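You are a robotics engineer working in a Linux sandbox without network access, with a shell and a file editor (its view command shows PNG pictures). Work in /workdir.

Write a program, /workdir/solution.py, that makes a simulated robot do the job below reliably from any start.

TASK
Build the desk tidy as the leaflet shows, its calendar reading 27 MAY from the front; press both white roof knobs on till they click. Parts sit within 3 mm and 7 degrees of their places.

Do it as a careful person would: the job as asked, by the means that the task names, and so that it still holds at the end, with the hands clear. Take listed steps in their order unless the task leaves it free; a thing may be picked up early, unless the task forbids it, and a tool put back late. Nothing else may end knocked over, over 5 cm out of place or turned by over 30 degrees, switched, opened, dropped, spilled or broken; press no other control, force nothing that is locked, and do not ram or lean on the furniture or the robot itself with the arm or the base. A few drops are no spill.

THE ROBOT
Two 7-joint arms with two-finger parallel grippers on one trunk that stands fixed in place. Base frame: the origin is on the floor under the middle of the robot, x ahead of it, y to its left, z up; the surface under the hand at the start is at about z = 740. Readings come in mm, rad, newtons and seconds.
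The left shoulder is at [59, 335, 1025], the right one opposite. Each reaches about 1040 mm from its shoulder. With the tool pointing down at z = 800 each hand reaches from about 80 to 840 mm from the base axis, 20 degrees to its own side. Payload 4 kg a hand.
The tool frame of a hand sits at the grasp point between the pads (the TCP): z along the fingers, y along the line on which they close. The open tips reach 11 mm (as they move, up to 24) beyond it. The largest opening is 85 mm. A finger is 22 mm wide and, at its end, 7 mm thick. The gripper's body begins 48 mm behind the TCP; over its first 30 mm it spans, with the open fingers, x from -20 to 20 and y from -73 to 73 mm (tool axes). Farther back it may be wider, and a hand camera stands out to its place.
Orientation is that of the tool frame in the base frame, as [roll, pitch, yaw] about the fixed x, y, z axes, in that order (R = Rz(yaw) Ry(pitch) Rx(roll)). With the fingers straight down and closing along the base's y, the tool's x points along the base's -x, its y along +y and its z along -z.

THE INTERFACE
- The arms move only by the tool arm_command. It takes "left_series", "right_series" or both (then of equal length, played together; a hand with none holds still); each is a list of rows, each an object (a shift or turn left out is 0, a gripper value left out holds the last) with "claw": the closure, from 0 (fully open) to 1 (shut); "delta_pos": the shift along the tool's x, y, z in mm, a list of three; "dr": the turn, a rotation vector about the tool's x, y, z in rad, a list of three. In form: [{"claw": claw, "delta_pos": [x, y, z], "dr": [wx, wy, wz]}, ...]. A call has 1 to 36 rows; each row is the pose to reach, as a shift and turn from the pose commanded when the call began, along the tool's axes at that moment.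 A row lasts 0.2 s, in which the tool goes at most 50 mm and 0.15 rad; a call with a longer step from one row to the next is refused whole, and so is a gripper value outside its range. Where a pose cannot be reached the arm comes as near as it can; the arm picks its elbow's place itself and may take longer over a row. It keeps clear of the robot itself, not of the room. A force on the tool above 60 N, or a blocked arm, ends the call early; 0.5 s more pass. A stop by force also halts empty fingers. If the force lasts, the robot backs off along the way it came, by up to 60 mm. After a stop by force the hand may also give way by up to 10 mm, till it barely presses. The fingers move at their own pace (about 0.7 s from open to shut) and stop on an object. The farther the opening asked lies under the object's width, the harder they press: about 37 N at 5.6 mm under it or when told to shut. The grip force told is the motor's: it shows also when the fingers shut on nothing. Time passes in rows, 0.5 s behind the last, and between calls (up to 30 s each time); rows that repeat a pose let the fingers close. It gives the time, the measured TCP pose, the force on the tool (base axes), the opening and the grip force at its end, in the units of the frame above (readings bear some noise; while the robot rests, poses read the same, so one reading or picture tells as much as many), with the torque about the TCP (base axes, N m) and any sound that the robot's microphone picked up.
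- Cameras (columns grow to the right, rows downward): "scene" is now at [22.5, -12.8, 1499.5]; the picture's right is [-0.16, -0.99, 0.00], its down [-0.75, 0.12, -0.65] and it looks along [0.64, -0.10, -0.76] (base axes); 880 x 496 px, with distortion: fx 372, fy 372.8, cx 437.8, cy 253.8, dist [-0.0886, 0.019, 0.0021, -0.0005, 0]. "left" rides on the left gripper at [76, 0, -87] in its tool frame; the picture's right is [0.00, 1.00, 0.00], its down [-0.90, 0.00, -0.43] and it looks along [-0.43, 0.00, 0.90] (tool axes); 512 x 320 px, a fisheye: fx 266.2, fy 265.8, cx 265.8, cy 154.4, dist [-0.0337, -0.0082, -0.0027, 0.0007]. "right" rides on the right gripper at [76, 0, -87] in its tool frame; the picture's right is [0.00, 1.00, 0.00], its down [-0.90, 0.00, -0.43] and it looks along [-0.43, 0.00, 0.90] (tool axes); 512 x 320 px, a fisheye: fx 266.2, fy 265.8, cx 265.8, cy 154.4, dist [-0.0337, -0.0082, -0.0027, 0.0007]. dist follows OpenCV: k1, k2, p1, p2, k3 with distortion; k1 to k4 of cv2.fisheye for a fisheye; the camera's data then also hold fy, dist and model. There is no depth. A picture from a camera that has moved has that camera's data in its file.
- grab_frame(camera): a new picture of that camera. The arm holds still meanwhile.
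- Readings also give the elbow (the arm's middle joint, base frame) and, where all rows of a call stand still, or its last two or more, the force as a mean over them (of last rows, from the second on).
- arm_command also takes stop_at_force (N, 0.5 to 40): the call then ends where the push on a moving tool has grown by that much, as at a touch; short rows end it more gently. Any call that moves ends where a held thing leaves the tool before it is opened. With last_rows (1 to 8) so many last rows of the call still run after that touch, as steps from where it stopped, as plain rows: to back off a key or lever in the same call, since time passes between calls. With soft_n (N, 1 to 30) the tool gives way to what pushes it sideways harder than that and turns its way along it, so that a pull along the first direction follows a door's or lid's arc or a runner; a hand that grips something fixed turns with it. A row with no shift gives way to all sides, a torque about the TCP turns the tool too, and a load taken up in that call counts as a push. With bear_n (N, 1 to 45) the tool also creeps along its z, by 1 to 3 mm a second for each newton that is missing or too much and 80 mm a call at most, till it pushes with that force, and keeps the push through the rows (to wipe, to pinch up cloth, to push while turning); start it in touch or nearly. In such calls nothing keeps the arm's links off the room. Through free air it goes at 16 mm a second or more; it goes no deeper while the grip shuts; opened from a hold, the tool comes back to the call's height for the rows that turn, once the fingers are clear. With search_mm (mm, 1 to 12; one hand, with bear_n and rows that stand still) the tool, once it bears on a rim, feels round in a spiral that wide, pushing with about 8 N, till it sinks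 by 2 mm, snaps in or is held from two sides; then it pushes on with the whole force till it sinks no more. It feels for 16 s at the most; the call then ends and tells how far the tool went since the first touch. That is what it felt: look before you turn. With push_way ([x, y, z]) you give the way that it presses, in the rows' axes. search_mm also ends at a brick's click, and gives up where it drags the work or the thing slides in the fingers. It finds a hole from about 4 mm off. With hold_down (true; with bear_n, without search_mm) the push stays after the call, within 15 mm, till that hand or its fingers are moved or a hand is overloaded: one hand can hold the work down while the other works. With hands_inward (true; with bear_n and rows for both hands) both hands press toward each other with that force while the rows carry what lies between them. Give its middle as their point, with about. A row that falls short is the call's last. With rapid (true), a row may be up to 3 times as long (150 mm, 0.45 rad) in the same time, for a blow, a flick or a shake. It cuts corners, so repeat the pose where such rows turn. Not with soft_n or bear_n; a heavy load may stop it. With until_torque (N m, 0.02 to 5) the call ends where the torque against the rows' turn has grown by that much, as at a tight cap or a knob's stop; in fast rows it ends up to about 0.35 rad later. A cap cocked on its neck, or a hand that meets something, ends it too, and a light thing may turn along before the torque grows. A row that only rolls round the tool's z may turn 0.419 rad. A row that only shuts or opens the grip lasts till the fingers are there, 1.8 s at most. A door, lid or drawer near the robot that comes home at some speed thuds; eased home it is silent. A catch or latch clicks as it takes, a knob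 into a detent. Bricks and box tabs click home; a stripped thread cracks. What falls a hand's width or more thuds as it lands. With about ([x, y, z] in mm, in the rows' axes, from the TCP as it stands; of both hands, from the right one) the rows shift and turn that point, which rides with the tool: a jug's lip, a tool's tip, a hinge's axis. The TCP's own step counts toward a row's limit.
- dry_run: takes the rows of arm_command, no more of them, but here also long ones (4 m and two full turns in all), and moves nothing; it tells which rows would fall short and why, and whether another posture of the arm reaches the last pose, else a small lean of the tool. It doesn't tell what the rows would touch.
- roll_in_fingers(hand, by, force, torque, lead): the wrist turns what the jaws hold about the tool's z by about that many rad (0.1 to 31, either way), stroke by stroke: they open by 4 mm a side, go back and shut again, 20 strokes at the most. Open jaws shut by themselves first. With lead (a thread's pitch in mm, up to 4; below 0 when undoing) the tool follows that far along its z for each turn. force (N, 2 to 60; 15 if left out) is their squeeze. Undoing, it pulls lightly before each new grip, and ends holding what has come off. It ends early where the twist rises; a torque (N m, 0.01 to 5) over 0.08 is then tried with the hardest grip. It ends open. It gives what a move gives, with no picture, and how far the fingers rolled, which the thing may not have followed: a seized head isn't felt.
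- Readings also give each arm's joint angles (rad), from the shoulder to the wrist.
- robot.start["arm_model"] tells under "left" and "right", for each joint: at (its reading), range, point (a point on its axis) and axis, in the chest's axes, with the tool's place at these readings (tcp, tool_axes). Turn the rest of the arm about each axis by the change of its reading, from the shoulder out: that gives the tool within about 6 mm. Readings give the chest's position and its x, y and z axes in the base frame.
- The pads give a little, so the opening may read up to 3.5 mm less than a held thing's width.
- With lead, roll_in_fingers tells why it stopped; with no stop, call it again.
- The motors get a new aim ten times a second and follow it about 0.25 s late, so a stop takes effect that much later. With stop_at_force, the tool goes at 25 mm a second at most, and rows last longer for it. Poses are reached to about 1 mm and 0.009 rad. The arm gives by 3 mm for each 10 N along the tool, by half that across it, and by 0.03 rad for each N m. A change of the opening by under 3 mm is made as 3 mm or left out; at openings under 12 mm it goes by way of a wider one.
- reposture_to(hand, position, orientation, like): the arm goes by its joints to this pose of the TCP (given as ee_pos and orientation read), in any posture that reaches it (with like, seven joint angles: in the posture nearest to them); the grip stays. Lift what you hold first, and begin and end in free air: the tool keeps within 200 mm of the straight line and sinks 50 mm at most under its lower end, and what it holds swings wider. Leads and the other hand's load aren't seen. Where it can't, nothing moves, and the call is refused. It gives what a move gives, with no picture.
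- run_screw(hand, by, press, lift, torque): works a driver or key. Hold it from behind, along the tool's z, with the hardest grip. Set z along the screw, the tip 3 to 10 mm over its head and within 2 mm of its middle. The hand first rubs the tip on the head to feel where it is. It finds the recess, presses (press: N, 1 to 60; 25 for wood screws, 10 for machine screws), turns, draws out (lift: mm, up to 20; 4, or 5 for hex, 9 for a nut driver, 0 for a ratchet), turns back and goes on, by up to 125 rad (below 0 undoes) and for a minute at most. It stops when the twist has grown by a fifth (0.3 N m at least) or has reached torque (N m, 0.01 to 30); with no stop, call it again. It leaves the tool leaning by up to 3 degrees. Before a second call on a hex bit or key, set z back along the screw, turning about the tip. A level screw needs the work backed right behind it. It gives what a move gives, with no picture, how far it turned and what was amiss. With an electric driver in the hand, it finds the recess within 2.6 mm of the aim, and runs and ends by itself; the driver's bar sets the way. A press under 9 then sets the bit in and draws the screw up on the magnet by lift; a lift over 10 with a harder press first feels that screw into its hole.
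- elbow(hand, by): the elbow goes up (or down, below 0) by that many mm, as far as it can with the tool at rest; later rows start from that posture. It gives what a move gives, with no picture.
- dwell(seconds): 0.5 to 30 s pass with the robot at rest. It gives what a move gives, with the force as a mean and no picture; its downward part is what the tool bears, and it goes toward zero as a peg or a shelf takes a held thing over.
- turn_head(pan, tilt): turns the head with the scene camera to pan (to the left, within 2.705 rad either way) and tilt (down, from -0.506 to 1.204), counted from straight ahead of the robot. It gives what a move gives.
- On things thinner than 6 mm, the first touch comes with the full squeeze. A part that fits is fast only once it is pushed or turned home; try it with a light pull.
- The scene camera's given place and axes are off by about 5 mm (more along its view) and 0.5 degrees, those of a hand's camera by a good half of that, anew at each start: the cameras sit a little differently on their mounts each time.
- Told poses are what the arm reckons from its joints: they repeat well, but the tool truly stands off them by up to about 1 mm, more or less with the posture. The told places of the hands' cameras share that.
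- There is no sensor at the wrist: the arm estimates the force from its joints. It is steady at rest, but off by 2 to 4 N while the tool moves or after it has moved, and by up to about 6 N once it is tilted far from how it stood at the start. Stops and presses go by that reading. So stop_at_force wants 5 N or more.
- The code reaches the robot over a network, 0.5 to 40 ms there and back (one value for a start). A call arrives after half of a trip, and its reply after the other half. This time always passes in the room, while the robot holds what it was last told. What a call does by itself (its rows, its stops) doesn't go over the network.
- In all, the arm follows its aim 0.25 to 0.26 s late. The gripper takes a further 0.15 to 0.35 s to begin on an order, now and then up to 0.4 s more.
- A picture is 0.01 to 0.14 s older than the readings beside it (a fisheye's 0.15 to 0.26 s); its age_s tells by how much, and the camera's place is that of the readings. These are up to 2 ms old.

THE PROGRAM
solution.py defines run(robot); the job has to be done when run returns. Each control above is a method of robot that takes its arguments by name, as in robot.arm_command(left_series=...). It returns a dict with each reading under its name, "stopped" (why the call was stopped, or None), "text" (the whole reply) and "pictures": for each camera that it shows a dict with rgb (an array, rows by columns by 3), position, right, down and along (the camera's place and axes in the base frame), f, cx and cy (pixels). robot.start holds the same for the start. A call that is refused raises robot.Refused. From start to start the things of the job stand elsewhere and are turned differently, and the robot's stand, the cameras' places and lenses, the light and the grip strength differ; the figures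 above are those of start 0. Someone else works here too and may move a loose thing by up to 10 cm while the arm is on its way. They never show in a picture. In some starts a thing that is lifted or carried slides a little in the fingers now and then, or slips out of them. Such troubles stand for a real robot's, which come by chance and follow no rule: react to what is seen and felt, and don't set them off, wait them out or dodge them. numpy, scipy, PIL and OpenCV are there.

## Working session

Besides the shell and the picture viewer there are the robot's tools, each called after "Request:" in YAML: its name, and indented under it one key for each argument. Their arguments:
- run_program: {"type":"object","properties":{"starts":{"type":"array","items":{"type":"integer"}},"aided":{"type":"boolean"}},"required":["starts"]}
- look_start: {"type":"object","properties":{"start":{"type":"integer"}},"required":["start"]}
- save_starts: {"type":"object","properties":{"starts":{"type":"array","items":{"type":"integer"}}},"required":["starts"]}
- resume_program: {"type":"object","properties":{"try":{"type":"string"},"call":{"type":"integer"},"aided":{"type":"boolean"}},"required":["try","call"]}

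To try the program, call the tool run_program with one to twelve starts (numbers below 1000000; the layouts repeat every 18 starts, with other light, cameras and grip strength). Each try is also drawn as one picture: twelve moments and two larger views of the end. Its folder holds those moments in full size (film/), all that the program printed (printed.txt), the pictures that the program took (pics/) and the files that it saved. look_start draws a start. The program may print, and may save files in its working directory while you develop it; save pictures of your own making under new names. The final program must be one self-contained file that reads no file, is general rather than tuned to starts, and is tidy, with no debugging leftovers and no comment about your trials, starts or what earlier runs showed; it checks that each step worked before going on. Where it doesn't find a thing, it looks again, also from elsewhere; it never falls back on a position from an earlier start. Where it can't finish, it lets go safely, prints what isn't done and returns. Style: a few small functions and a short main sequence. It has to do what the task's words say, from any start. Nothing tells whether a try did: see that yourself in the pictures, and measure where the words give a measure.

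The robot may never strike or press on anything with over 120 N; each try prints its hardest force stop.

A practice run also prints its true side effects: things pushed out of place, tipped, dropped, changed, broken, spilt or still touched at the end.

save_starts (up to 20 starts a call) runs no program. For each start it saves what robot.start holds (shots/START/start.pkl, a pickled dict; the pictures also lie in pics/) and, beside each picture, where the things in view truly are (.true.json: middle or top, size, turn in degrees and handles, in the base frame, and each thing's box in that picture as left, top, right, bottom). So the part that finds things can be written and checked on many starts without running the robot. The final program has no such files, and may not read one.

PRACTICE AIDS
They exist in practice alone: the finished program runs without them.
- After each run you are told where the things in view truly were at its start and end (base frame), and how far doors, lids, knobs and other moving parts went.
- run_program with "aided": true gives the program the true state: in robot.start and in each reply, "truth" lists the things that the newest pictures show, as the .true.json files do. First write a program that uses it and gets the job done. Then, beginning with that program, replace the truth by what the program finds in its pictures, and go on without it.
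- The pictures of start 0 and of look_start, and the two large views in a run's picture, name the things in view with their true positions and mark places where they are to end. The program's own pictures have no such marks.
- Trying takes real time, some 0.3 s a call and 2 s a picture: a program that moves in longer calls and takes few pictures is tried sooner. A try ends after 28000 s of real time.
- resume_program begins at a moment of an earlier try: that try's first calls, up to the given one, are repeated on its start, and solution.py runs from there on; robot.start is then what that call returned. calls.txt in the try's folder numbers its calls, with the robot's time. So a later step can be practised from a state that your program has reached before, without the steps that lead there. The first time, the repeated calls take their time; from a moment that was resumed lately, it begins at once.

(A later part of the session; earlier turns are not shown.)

```bash
cd /workdir/dev && ./build.sh && wc -l src/*.py && cat tail.py && cat build.sh
```

```text
   104 src/00_head.py
   226 src/10_shape.py
    59 src/15_kit.py
   146 src/17_parts.py
   398 src/20_vision.py
   154 src/30_arm.py
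   165 src/40_desk.py
   330 src/50_find.py
   238 src/60_plan.py
   471 src/70_job.py
  2291 total


import pickle, time, traceback
np.set_printoptions(precision=2, suppress=True, linewidth=220)
_L = {}


def _fmt(w):
    return "%.2f" % w if isinstance(w, (float, np.floating)) else "(%s)" % ",".join(map(_fmt, w)) if isinstance(w, tuple) else str(w)


def NOTE(*words):
    print("%d@%.0f" % (len(_L["rec"]), _L.get("t", 0)), *map(_fmt, words), file=_L["f"], flush=True)


class _Rec:
    def __init__(self, robot):
        self.r, self.start, self.Refused = robot, robot.start, robot.Refused

    def __getattr__(self, name):
        def call(**kw):
            try:
                out = getattr(self.r, name)(**kw)
            except self.Refused as e:
                _L["rec"].append((name, kw, str(e)))
                NOTE("REFUSED", name, e)
                raise
            _L["t"] = out.get("time_s", _L.get("t", 0))
            if _L["t"] > CAP:
                raise TimeoutError("dev cap")
            keep = dict(out)
            keep["pictures"] = {k: dict(p, rgb=cv2.imencode(".png", p["rgb"])[1].tobytes()) for k, p in out.get("pictures", {}).items()}
            _L["rec"].append((name, kw, keep))
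            extra = [k for k in out if "sound" in k or "heard" in k]
            if extra:
                NOTE("SOUND", [out[k] for k in extra])
            if out.get("stopped") and "stop_at_force" not in kw:
                NOTE("STOPPED", name, out["stopped"])
            return out
        return call


_run, _install = run, install


def install(desk, part):
    NOTE("=====", part.name)
    _L["states"][part.name] = len(_L["rec"]), _state(desk)
    _install(desk, part)
    if part.name == STOP_AFTER:
        raise Trouble("dev stop")


CAP = 2600
STOP_AFTER = None
RESUME = None
_NAMES = "table leaflet mat rack stand base".split()


def _state(desk):
    return copy.deepcopy(dict(
        bodies={n: getattr(desk, n).local for n in _NAMES},
        parts={n: (None if p.local is None else p.T, p.seat, p.home, None) for n, p in desk.parts.items()},
        cams=[(c.local, c.grey, c.bright) for c in [desk.head, *(a.camera for a in desk.arms)]],
        arms=[(None if a.aim is a.rest else a.aim, a.mount) for a in desk.arms]))


def _restore(robot, state, start):
    now, robot.start = robot.dwell(seconds=0.5), start
    desk = Desk(robot)
    for n, T in state["bodies"].items():
        getattr(desk, n).local = T
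    for n, (T, placed, home, origin) in state["parts"].items():
        p = desk.parts[n]
        placed = p.place if placed is True else None if placed is False else placed
        p.seat, p.home, p.parent = placed, home, None if placed is None else desk.base
        if T is not None:
            p.T = T
    for c, s in zip([desk.head, *(a.camera for a in desk.arms)], state["cams"]):
        c.local, c.grey, c.bright = s
    for a, (aim, mount) in zip(desk.arms, state["arms"]):
        a.read(now)
        a.aim, a.mount = a.rest if aim is None else aim, mount
    return desk


def experiment(desk):
    build(desk)


def run(robot):
    _L.update(f=open("log.txt", "w"), rec=[], states={})
    t0 = time.time()
    try:
        if RESUME:
            try:
                experiment(_restore(_Rec(robot), *RESUME))
            except Trouble as why:
                NOTE("TROUBLE", why)
        else:
            _run(_Rec(robot))
    except Exception:
        NOTE("CRASH", traceback.format_exc())
        print(traceback.format_exc()[-300:])
    finally:
        NOTE("END real", time.time() - t0)
        pickle.dump((robot.start, _L["rec"]), open("rec.pkl", "wb"))
        pickle.dump((_L["states"], RESUME), open("states.pkl", "wb"))
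#!/bin/bash
# usage: build.sh [extra dev file]
cd /workdir/dev; cat src/*.py > sol.py; cat sol.py ${1:-tail.py} > ../solution.py
```

```bash
cd /workdir/dev && cat src/70_job.py
```

```text
# ---------------------------------------------------------------- handling

def hand_room(desk, T, gap):
    """How far the hand has to rise from T to be free of everything, open or shut."""
    return max(desk.headroom(gripper(width), T, gap=gap) for width in (0, 40, OPEN))


def take_hold(arm, start, T, opening, width):
    """Comes in from start to round a part and shuts the fingers; tells whether they hold something that wide."""
    arm.move(start, start, width=opening)
    if arm.move(T, step=5, stop_at_force=10):
        arm.grip(0)
        NOTE("grip", width, arm.width)
        if max(width - 4, 1) < arm.width < width + 2:
            return True
    NOTE("missed", arm.stop, arm.T[2, 3] - T[2, 3])
    arm.grip(opening)
    arm.move(start)
    return False


def attach(arm, part, grip, T):
    """Notes that a part is in the hand, which was sent to T for this grip; the pads have squared it up."""
    miss = twist(inv(arm.T) @ T) * [1, 0, 1, 0, 1, 0]
    part.parent, part.local = arm, pose(miss[:3], miss[3:]) @ inv(grip.T)
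    arm.held, arm.span = part, grip.width


def swing_round(desk, part):
    """Turns the roof on its rails between the open fingers, so that a hand that leans far out can grip it."""
    options, level = [], pose([*part.middle[:2], part.middle[2] - 3], Z * heading(part.T))
    for arm, way, grip in itertools.product(desk.arms, (DEG, -DEG), grips(1.7 * Z, Y, OPEN, (25, 35, 45))):
        tools = np.array([turned(level, a * way) @ grip.T for a in range(32, 81, 8)])
        options.append((sweep_cost(desk, arm, tools, OPEN, part) + 5 * grip.cost, arm, way, tools))
    cost, arm, way, tools = min(options, key=lambda o: o[0])
    if cost < np.inf:
        NOTE("swing", arm.name, cost, way / DEG, np.degrees(np.arccos(-tools[0][2, 2])))
        desk.travel(arm, raised(tools[0], 45), OPEN)
        if arm.move(tools[0], step=5, stop_at_force=10) and arm.move(*tools, step=5, stop_at_force=12):
            part.T = turned(part.T, 38 * way)
        NOTE("swung", arm.stop, arm.force)
        arm.move(raised(arm.aim, 45))
    return cost < np.inf


def draw_out(desk, part):
    """Moves a part to where it has more room and is nearer: pushed from behind, or else drawn under a finger tip."""
    part.tried["touch"] += 1
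    for on_top, shift in itertools.product((False, True) if part.tried["touch"] % 3 else (True, False), slides(desk, part)[:12]):
        for arm, T in touches(desk, part, -Z if on_top else unit(shift), shift):
            NOTE("draw", part.name, arm.name, on_top, shift, np.degrees(np.arccos(-T[2, 2])))
            desk.travel(arm, arm.lifted(T, T[2, 3] + hand_room(desk, T, 10)), 0)
            if arm.move(T, step=5, stop_at_force=10):
                arm.drag(shift) if on_top else arm.move(pose(shift) @ T, step=5, stop_at_force=12)
                part.T = pose((arm.T - T)[:3, 3] * [1, 1, 0]) @ part.T
            NOTE("drawn", (arm.T - T)[:3, 3], arm.force, arm.stop)
            return arm.move(raised(arm.aim, hand_room(desk, arm.aim, 10)), step=10)


def pick_up(desk, part, views):
    """Looks once more at a part that was found in the views, grips it and lifts it; gives the planned step."""
    step = plan(desk, part)
    if not step:
        if not (part.shape is ROOF and swing_round(desk, part)):
            draw_out(desk, part)
        raise Mishap("there is no way to grip it as it lies")
    arm, T, before = step.arm, step.take @ step.grip.T, part.T
    desk.travel(arm, arm.lifted(T, T[2, 3] + hand_room(desk, T, 15)), OPEN)
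    seen = settle(desk, [desk.look(arm), *views], part, [part.T])
    if misfit(part.T, before) > 12 or not (seen or part.racked):
        raise Mishap("it is not as it was")
    T, rise = part.T @ inv(before) @ T, desk.lift(part)
    if not take_hold(arm, arm.lifted(T, max(arm.aim[2, 3], T[2, 3])), T, step.opening, step.grip.width):
        raise Mishap("the fingers missed it")
    attach(arm, part, step.grip, T)
    arm.move(raised(T, 12), step=6) and arm.move(raised(T, rise), step=20)
    return step


def measure_held(desk, arm, views):
    """Fits the held part's pose in the fingers, which leave it free only along their pads."""
    part, pads = arm.held, aimed(15 * Z, Y, Z)
    views = [view.seen_from(view.hands[desk.arms.index(arm)].T @ pads) for view in views]
    T = inv(pads) @ part.local
    if part.shape is KNOB:
        slid, leeway = [pose(Y * by) @ T for by in (3, -3)], [0.15, 2, 0.3, 0, 0, 0]
    else:
        starts = [spin(Z, a * DEG) @ T for a in range(-24, 25, 4)]
        slid, leeway = [search(views[0], [Body(part.shape)], starts, 14)[0][1]], [2, 2, 0.3, 0.004, 0.004, 0.04]
    tries = [(T, STILL, 0.1), (T, leeway, 0.05), *((U, leeway, 0) for U in slid)]
    results = [refine(views, part.shape, U, np.eye(4), free) for U, free, _ in tries]
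    best = results[np.argmax([result.edges + trust for result, (_, _, trust) in zip(results, tries)])]
    NOTE("held", np.round([r.edges for r in results], 2), best.hue, twist(best.T @ inv(T)) / [1, 1, 1, DEG, DEG, DEG])
    part.local = pads @ best.T


def post_watcher(desk, arm, lowest):
    """Brings the other hand to where it sees the held part from the side, out of the way down to a tool pose."""
    part, watcher = Body(arm.held.shape, arm.held.T), desk.other(arm)
    hands = [Body(gripper(OPEN), T) for T in between(raised(arm.T, 100), lowest, 5)]
    for T in itertools.islice(desk.viewpoints(watcher, part, min(170 + part.shape.size.max() / 1.5, 235), keep_off=hands), 4):
        try:
            return desk.travel(watcher, T, OPEN)
        except Mishap as why:
            NOTE("watcher", why)
    desk.park(watcher)


def side_views(desk, arm):
    """The other hand's view of the tidy, if it is watching, brought into line with what this hand has measured."""
    watcher, tidy = desk.other(arm), desk.tidy()
    if watcher.aim is watcher.rest:
        return []
    view = desk.look(watcher)
    view.camera = copy.copy(watcher.camera)
    fit([view], tidy, {view.camera: [1.5] * 3 + [0.004] * 3}, desk.things(*tidy))
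    return [view]


def hand_over(desk, part, step):
    """Passes the held part to the other hand; gives that hand's step."""
    giver, (taker, grip, opening) = step.arm, step.then[:3]
    desk.travel(giver, step.leave @ inv(part.local))
    post_watcher(desk, giver, giver.aim)
    views = [desk.look(taker), desk.look(giver)]
    measure_held(desk, giver, views)
    desk.travel(taker, part.T @ grip.T @ pose(-Z * BACK_OFF), OPEN)
    measure_held(desk, giver, [desk.look(taker), desk.look(giver)])
    T = part.T @ grip.T
    if not take_hold(taker, T @ pose(-Z * BACK_OFF), T, opening, grip.width):
        raise Mishap("the other hand missed it")
    giver.release()
    attach(taker, part, grip, T)
    giver.grip(min(step.grip.width + 16, OPEN))
    giver.move(giver.aim @ pose(-Z * BACK_OFF), step=15)
    return step.then


def let_go(desk, arm, width):
    """Opens the fingers and takes the hand up and away."""
    arm.move(arm.T)
    arm.release()
    arm.grip(min(width, OPEN))
    arm.move(raised(arm.aim, hand_room(desk, arm.aim, 12)), step=15)


def lay_down(desk, arm, place):
    """Lays the held part on the table."""
    part = arm.held
    desk.travel(arm, raised(place @ inv(part.local), desk.headroom(part.shape, place) + 20))
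    measure_held(desk, arm, [desk.look(arm)])
    T = place @ inv(part.local)
    arm.move(raised(T, 10), step=5, stop_at_force=10) and arm.feel(raised(T, -0.5), force=7)
    let_go(desk, arm, arm.span + 16)
    part.T = raised(place, TABLE_TOP - put(place, part.shape.frame)[:, 2].min())


def put_away(desk, arm):
    """Lays a held part that cannot be set in on a free spot, as flat as the grip allows."""
    part, options = arm.held, []
    arm.move(raised(arm.aim, desk.headroom(part.shape, part.T)), step=5, stop_at_force=20)
    middle = part.local @ pose(part.shape.middle)
    for at, *angles in itertools.product(free_spots(desk, part), range(0, 360, 45), range(125, 181, 11), range(0, 360, 45)):
        T = pose(turn=Rotation.from_euler("ZYZ", angles, True).as_matrix())
        T = pose(at - (T @ middle)[:3, 3]) @ T
        rise = TABLE_TOP + 1 - min(put(body.T, body.shape.hull)[:, 2].min() for body in arm.bodies(T))
        options.append((rise / 3 + arm.strain(raised(T, rise)) + arm.strain(raised(T, rise + 80)), raised(T, rise)))
    lay_down(desk, arm, min(options, key=lambda o: o[0])[1] @ part.local)


FEELERS = [(0, 0)] * 2 + [(r * np.cos(a), r * np.sin(a)) for r, n in ((0.8, 4), (1.4, 6)) for a in np.arange(n) * 2 * np.pi / n]


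def lower(desk, arm, part, aside):
    """Leads the held part down its way, shifted a little to the side, till it is there or touches."""
    goal, end = desk.goal(part) @ pose([*aside, 0]), part.way[-1]
    height = (inv(goal) @ part.T)[2, 3] + 2.5
    way = [W for W in part.way if W[2, 3] < height] or [end]
    over = pose([*way[0][:2, 3], height], way[0][:3, :3])
    arm.move(raised(arm.aim, 2.5), goal @ over @ inv(part.local), step=5)
    arm.feel(*(goal @ W @ inv(part.local) for W in [*way, raised(end, 0 if end[2, 3] else -2)]))
    NOTE("lower", tuple(aside), height_over(desk, part), arm.force, arm.stop)


def height_over(desk, part):
    """How far a part is above the end of its way."""
    return (inv(desk.goal(part)) @ part.T)[2, 3] - part.way[-1][2, 3]


def is_down(desk, part):
    return height_over(desk, part) < (4.5 if part.shape is KNOB else 3.2)


def measure_both(desk, arm, views):
    """Measures the tidy and the held part, with a new picture from each hand."""
    views.append(desk.look(arm))
    measure_tidy(desk, views[-3:])
    measure_held(desk, arm, side_views(desk, arm) + views[-1:])


def line_up(desk, arm, part):
    """Brings the held part to just over its place; gives the views taken on the way."""
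    def over(height):
        return raised(desk.goal(part) @ part.way[0] @ inv(part.local), height)

    mouth = desk.headroom(part.shape, desk.goal(part) @ part.way[0], gap=3.5)
    desk.travel(arm, over(mouth + 32))
    views = desk.stereo(arm)
    check_tidy(desk, views)
    arm.move(over(mouth + 32), over(mouth + 14), step=15)
    if part.shape is not KNOB:
        post_watcher(desk, arm, over(0))
    for _ in range(3):
        measure_both(desk, arm, views)
        if misfit(arm.T, over(mouth + 14)) < 4:
            break
        arm.move(over(mouth + 14), step=5)
    return views


def set_in(desk, arm, part):
    """Sets the held part in its place. Where it meets a rim, it is measured again and tried a little to the side."""
    views = line_up(desk, arm, part)
    for aside in FEELERS:
        lower(desk, arm, part, aside)
        if not is_down(desk, part):
            measure_both(desk, arm, views)
        if is_down(desk, part):
            break
    else:
        arm.move(raised(arm.aim, desk.headroom(part.shape, part.T)), step=5, stop_at_force=20)
        raise Mishap("it does not go in")
    if part.shape is KNOB:
        arm.press(34)
        NOTE("pressed", (inv(desk.goal(part)) @ part.T)[:3, 3], arm.force, arm.stop)
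    let_go(desk, arm, let_go_width(arm.span))
    part.T = desk.goal(part) @ pose(part.way[-1][:3, 3] * [1, 1, 0])


def poke_from(desk, frame, at):
    """Brings a hand, shut and upright, over a point in a frame; gives the arm and the pose with the tips there."""
    options = [(arm, frame @ aimed(at + Z * tip_reach(0), -Z, way * Y)) for arm in desk.arms for way in (1, -1)]
    costs = [arm.strain(T) + arm.strain(raised(T, 90)) + arm.detour(T) + 3 * (arm.aim is arm.rest) for arm, T in options]
    if min(costs) == np.inf:
        raise Mishap("it is out of reach")
    arm, T = options[np.argmin(costs)]
    desk.travel(arm, raised(T, hand_room(desk, T, 10)), 0)
    return arm, T


def push_home(desk, part):
    """Pushes a part to the back with the shut fingers."""
    goal = desk.goal(part)
    short = min(put(inv(goal) @ part.T, part.shape.corners)[:, 1].min() - part.shape.lo[1], 0) - 6
    tips = [0, part.shape.lo[1] - (14.5 if part.shape is DRAWER else 6.7) + short, part.shape.lo[2] + part.push]
    arm, start = poke_from(desk, goal, tips)
    above, end = arm.aim, pose((0.6 - short) * goal[:3, 1]) @ start
    arm.move(start, step=5, stop_at_force=10) and arm.feel(end, force=8)
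    NOTE("push", (inv(end) @ arm.T)[:3, 3], arm.stop)
    part.T = pose(goal[:3, 1] * min((arm.T - end)[:3, 3] @ goal[:3, 1] + 1, 0)) @ goal
    arm.move(pose(-5 * goal[:3, 1]) @ arm.aim, above, step=15)


def press_home(desk, part, clicks):
    """Presses a knob with the shut fingers, unless it has clicked already; tells whether it is home."""
    if desk.clicks == clicks:
        arm, T = poke_from(desk, desk.goal(part), KNOB.radius * Z)
        above = arm.aim
        arm.move(raised(T, 5), step=5, stop_at_force=10)
        arm.press(40)
        NOTE("poked", (inv(T) @ arm.T)[:3, 3], arm.force, arm.stop)
        arm.move(above, step=15)
    if desk.clicks == clicks:
        return examine(desk, part)
    part.T = desk.base.T @ part.place
    return sits_well(desk, part)


RAILS = 6


def strokes(desk, part, hole):
    """Ways to roll a knob onto its foot between the finger tips' inner edges, each (cost, arm, start, end)."""
    height = np.sqrt(KNOB.radius ** 2 - RAILS ** 2 / 4)
    centre = np.r_[part.middle[:2], desk.floor(part.middle) + KNOB.radius]
    for arm, heading, flip in itertools.product(desk.arms, range(0, 360, 10), (1, -1)):
        ahead, aside = spin(Z, heading * DEG)[:3, :2].T
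        angle = np.pi - np.arctan2(hole @ ahead, hole[2]) - 0.2
        start = aimed(centre + Z * (height + tip_reach(RAILS) - 3) - ahead * min(height * angle / 2, 10), -Z, flip * aside)
        end = pose(ahead * (KNOB.radius + height) * angle) @ start
        cost = arm.strain(np.array([start, end, raised(start, 60)])).sum() + arm.detour(start) / 3 + 3 * angle
        if abs(hole @ aside) < 0.15 and cost < np.inf:
            rolled = [Body(KNOB, pose(centre + ahead * way + Z)) for way in (15, 30)]
            hands = [Body(gripper(RAILS), T) for T in between(start, end, 4) + [start]]
            if (desk.room(hands, part) > 3 and desk.room(rolled, part, desk.mat) > 4.5
                    and desk.floor(rolled[-1].middle) == desk.floor(centre)):
                yield cost, arm, start, end


def on_its_foot(desk, part, views):
    """Tells whether a knob stands with its hole down. If not, it is rolled over, or taken up for want of room."""
    hole = hole_in([*views, *views_of(desk, part, 150, 3 * bool(part.tried))], part.middle)
    if hole[2] < -0.8:
        return True
    stroke = min(strokes(desk, part, hole), key=lambda stroke: stroke[0], default=None)
    if stroke and part.middle[2] < desk.floor(part.middle) + 12:
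        _, arm, start, end = stroke
        desk.travel(arm, raised(start, hand_room(desk, start, 10)), RAILS)
        arm.move(start, step=3, stop_at_force=15) and arm.move(end, end, step=3, stop_at_force=15)
        NOTE("rolled", arm.force, arm.stop, arm.width)
        part.T = pose(0.53 * (end - start)[:3, 3]) @ part.T
        arm.move(raised(arm.aim, hand_room(desk, arm.aim, 10)), step=5)
    else:
        pick_up(desk, part, views)
    return False


def offset(desk, part):
    """How a part is shifted and turned from its place."""
    place = desk.base.T @ part.place
    part.T = min((part.T @ S for S in part.same), key=lambda T: apart(T, place)[1])
    return twist(inv(place) @ part.T) * ([1, 1, 1.5, 0, 0, 0] if part.shape is KNOB else 1)


def sits_well(desk, part):
    """Whether a part, as last measured, is in its place; if so it counts as set from now on."""
    off = offset(desk, part)
    if np.linalg.norm(off[:3]) > 2.6 or np.linalg.norm(off[3:]) > 5 * DEG:
        return False
    off *= [1, 1, 0, 0, 0, 1] if part.on or part.shape.size[:2].min() > 12 else 0
    part.parent, part.seat = desk.base, part.place @ pose(off[:3], off[3:])
    part.local = part.seat
    return True


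def stands_out(desk, part):
    """Whether a part only wants pushing home: a knob down its peg, another part to the back."""
    x, y, z, *turn = offset(desk, part)
    if part.shape is KNOB:
        return np.hypot(x, y) < 4 and abs(z) < 8
    return part.push and -45 < y < -1.5 and np.all(np.abs([x, z, *turn]) < [4, 2.5, 0.08, 0.08, 0.3])


def examine(desk, part):
    """Measures the tidy, and in it a part that was just let go; tells whether that was seen sitting well."""
    arm = min(desk.arms, key=lambda arm: np.linalg.norm((arm.T[:3, 3] - part.middle)[:2]))
    above = arm.lifted(arm.aim, arm.aim[2, 3] + hand_room(desk, arm.aim, 25))
    arm.move(above, above, width=OPEN)
    views = desk.stereo(arm) if desk.other(arm).aim is desk.other(arm).rest else [desk.look(arm)]
    before = desk.base.T
    measure_tidy(desk, views)
    views += side_views(desk, arm)
    part.T = desk.base.T @ inv(before) @ part.T
    leeway = [1.5, 1.5, 1.5, *[1e-4 if part.shape is KNOB else 0.02] * 3]
    edges = share(fit(views, [part], {part: leeway}, desk.things(part)))
    if part.prints:
        read_prints(desk, views, part)
    NOTE("SITS", part.name, edges, offset(desk, part) / [1, 1, 1, DEG, DEG, DEG])
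    return edges > 0.45 and sits_well(desk, part)


def deliver(desk, part, step):
    """Does with the held part what the step says; tells whether it has been set in."""
    if step.then:
        step = hand_over(desk, part, step)
    if not step.final:
        return lay_down(desk, step.arm, step.leave)
    part.local = part.local @ inv(step.leave) @ desk.goal(part)
    for last in (False, False, True):
        try:
            set_in(desk, step.arm, part)
            return True
        except Mishap as why:
            if last or not step.arm.held:
                raise
            print(f"{part.name}: {why}; trying again")


def attempt(desk, part):
    """Has one go at a part from wherever it is; tells whether it then sits in its place."""
    for arm in desk.arms:
        if arm.held:
            put_away(desk, arm)
    views, clicks = find(desk, part), desk.clicks
    if part.shape is not KNOB and sits_well(desk, part):
        return True
    if part.shape is KNOB and not on_its_foot(desk, part, views):
        return False
    if not stands_out(desk, part) and not deliver(desk, part, pick_up(desk, part, views)):
        return False
    if part.shape is KNOB:
        return press_home(desk, part, clicks)
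    if part.push and (stands_out(desk, part) or part.way[-1][1, 3] < -2):
        push_home(desk, part)
    return examine(desk, part)


def persist(desk, name, action, goes):
    """Repeats an action till it tells of success."""
    for _ in range(goes):
        try:
            if action():
                return True
        except Mishap as why:
            NOTE("MISHAP", why)
            print(f"{name}: {why}")
    return False


def install(desk, part):
    if not persist(desk, part.name, lambda: attempt(desk, part), 12):
        raise Trouble(f"the {part.name} would not go in its place")


def bring_round(desk):
    """Slides the tidy by its back wall toward where it faces the robot; tells whether that is all there is to do."""
    wall, route, options = desk.parts["back wall"], np.array(drag_route(desk)), []
    for arm, grip in itertools.product(desk.arms, wall.holds) if len(route) > 5 else ():
        tools = route @ wall.place @ grip.T
        smooth = np.abs(np.diff(arm.posture(tools), axis=0)).max(1) < 0.7
        tools = tools[:np.argmin(np.r_[smooth, False]) + 1]
        cost = arm.strain(tools).mean() + arm.strain(raised(tools[[0, -1]], 50)).sum() + grip.cost
        if cost < np.inf and desk.room([Body(gripper(22), T) for T in tools[::3]], *desk.tidy()) > 3:
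            options.append((cost + 3 * (arm.aim is arm.rest) - 2 * len(tools), arm, grip, tools))
    if not options:
        return True
    cost, arm, grip, tools = min(options, key=lambda o: o[0])
    NOTE("dragging", arm.name, len(tools), len(route), cost)
    desk.travel(arm, raised(tools[0], 40))
    if take_hold(arm, arm.aim, tools[0], 26, grip.width):
        arm.move(*tools, step=10)
        desk.base.T = route[np.argmin([misfit(T, arm.T) for T in tools])]
        arm.grip(26)
        arm.move(raised(arm.aim, 40))
    above = raised(arm.aim, hand_room(desk, arm.aim, 25))
    arm.move(above, above, width=OPEN)
    check_tidy(desk, desk.stereo(arm))


def build(desk):
    for part in desk.parts.values():
        if not part.placed:
            install(desk, part)
            if part.shape is BACK_WALL:
                persist(desk, "base", lambda: bring_round(desk), 5)


def withdraw(desk):
    """Lays down whatever is still held, and takes both hands out of the way."""
    for arm in sorted(desk.arms, key=lambda arm: arm.held is not None):
        try:
            if arm.held:
                put_away(desk, arm)
            desk.park(arm)
        except (Trouble, desk.robot.Refused) as why:
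            print("Not withdrawn:", why)


def run(robot):
    desk = Desk(robot)
    try:
        survey(desk)
        rough = desk.base.middle
        for arm in desk.arms:
            calibrate(desk, arm)
        correct_survey(desk, (desk.base.middle - rough) * [1, 1, 0])
        build(desk)
    except (Trouble, robot.Refused) as why:
        print("Stopped:", why)
        print("Not done:", ", ".join(part.name for part in desk.parts.values() if not part.placed))
    withdraw(desk)
```

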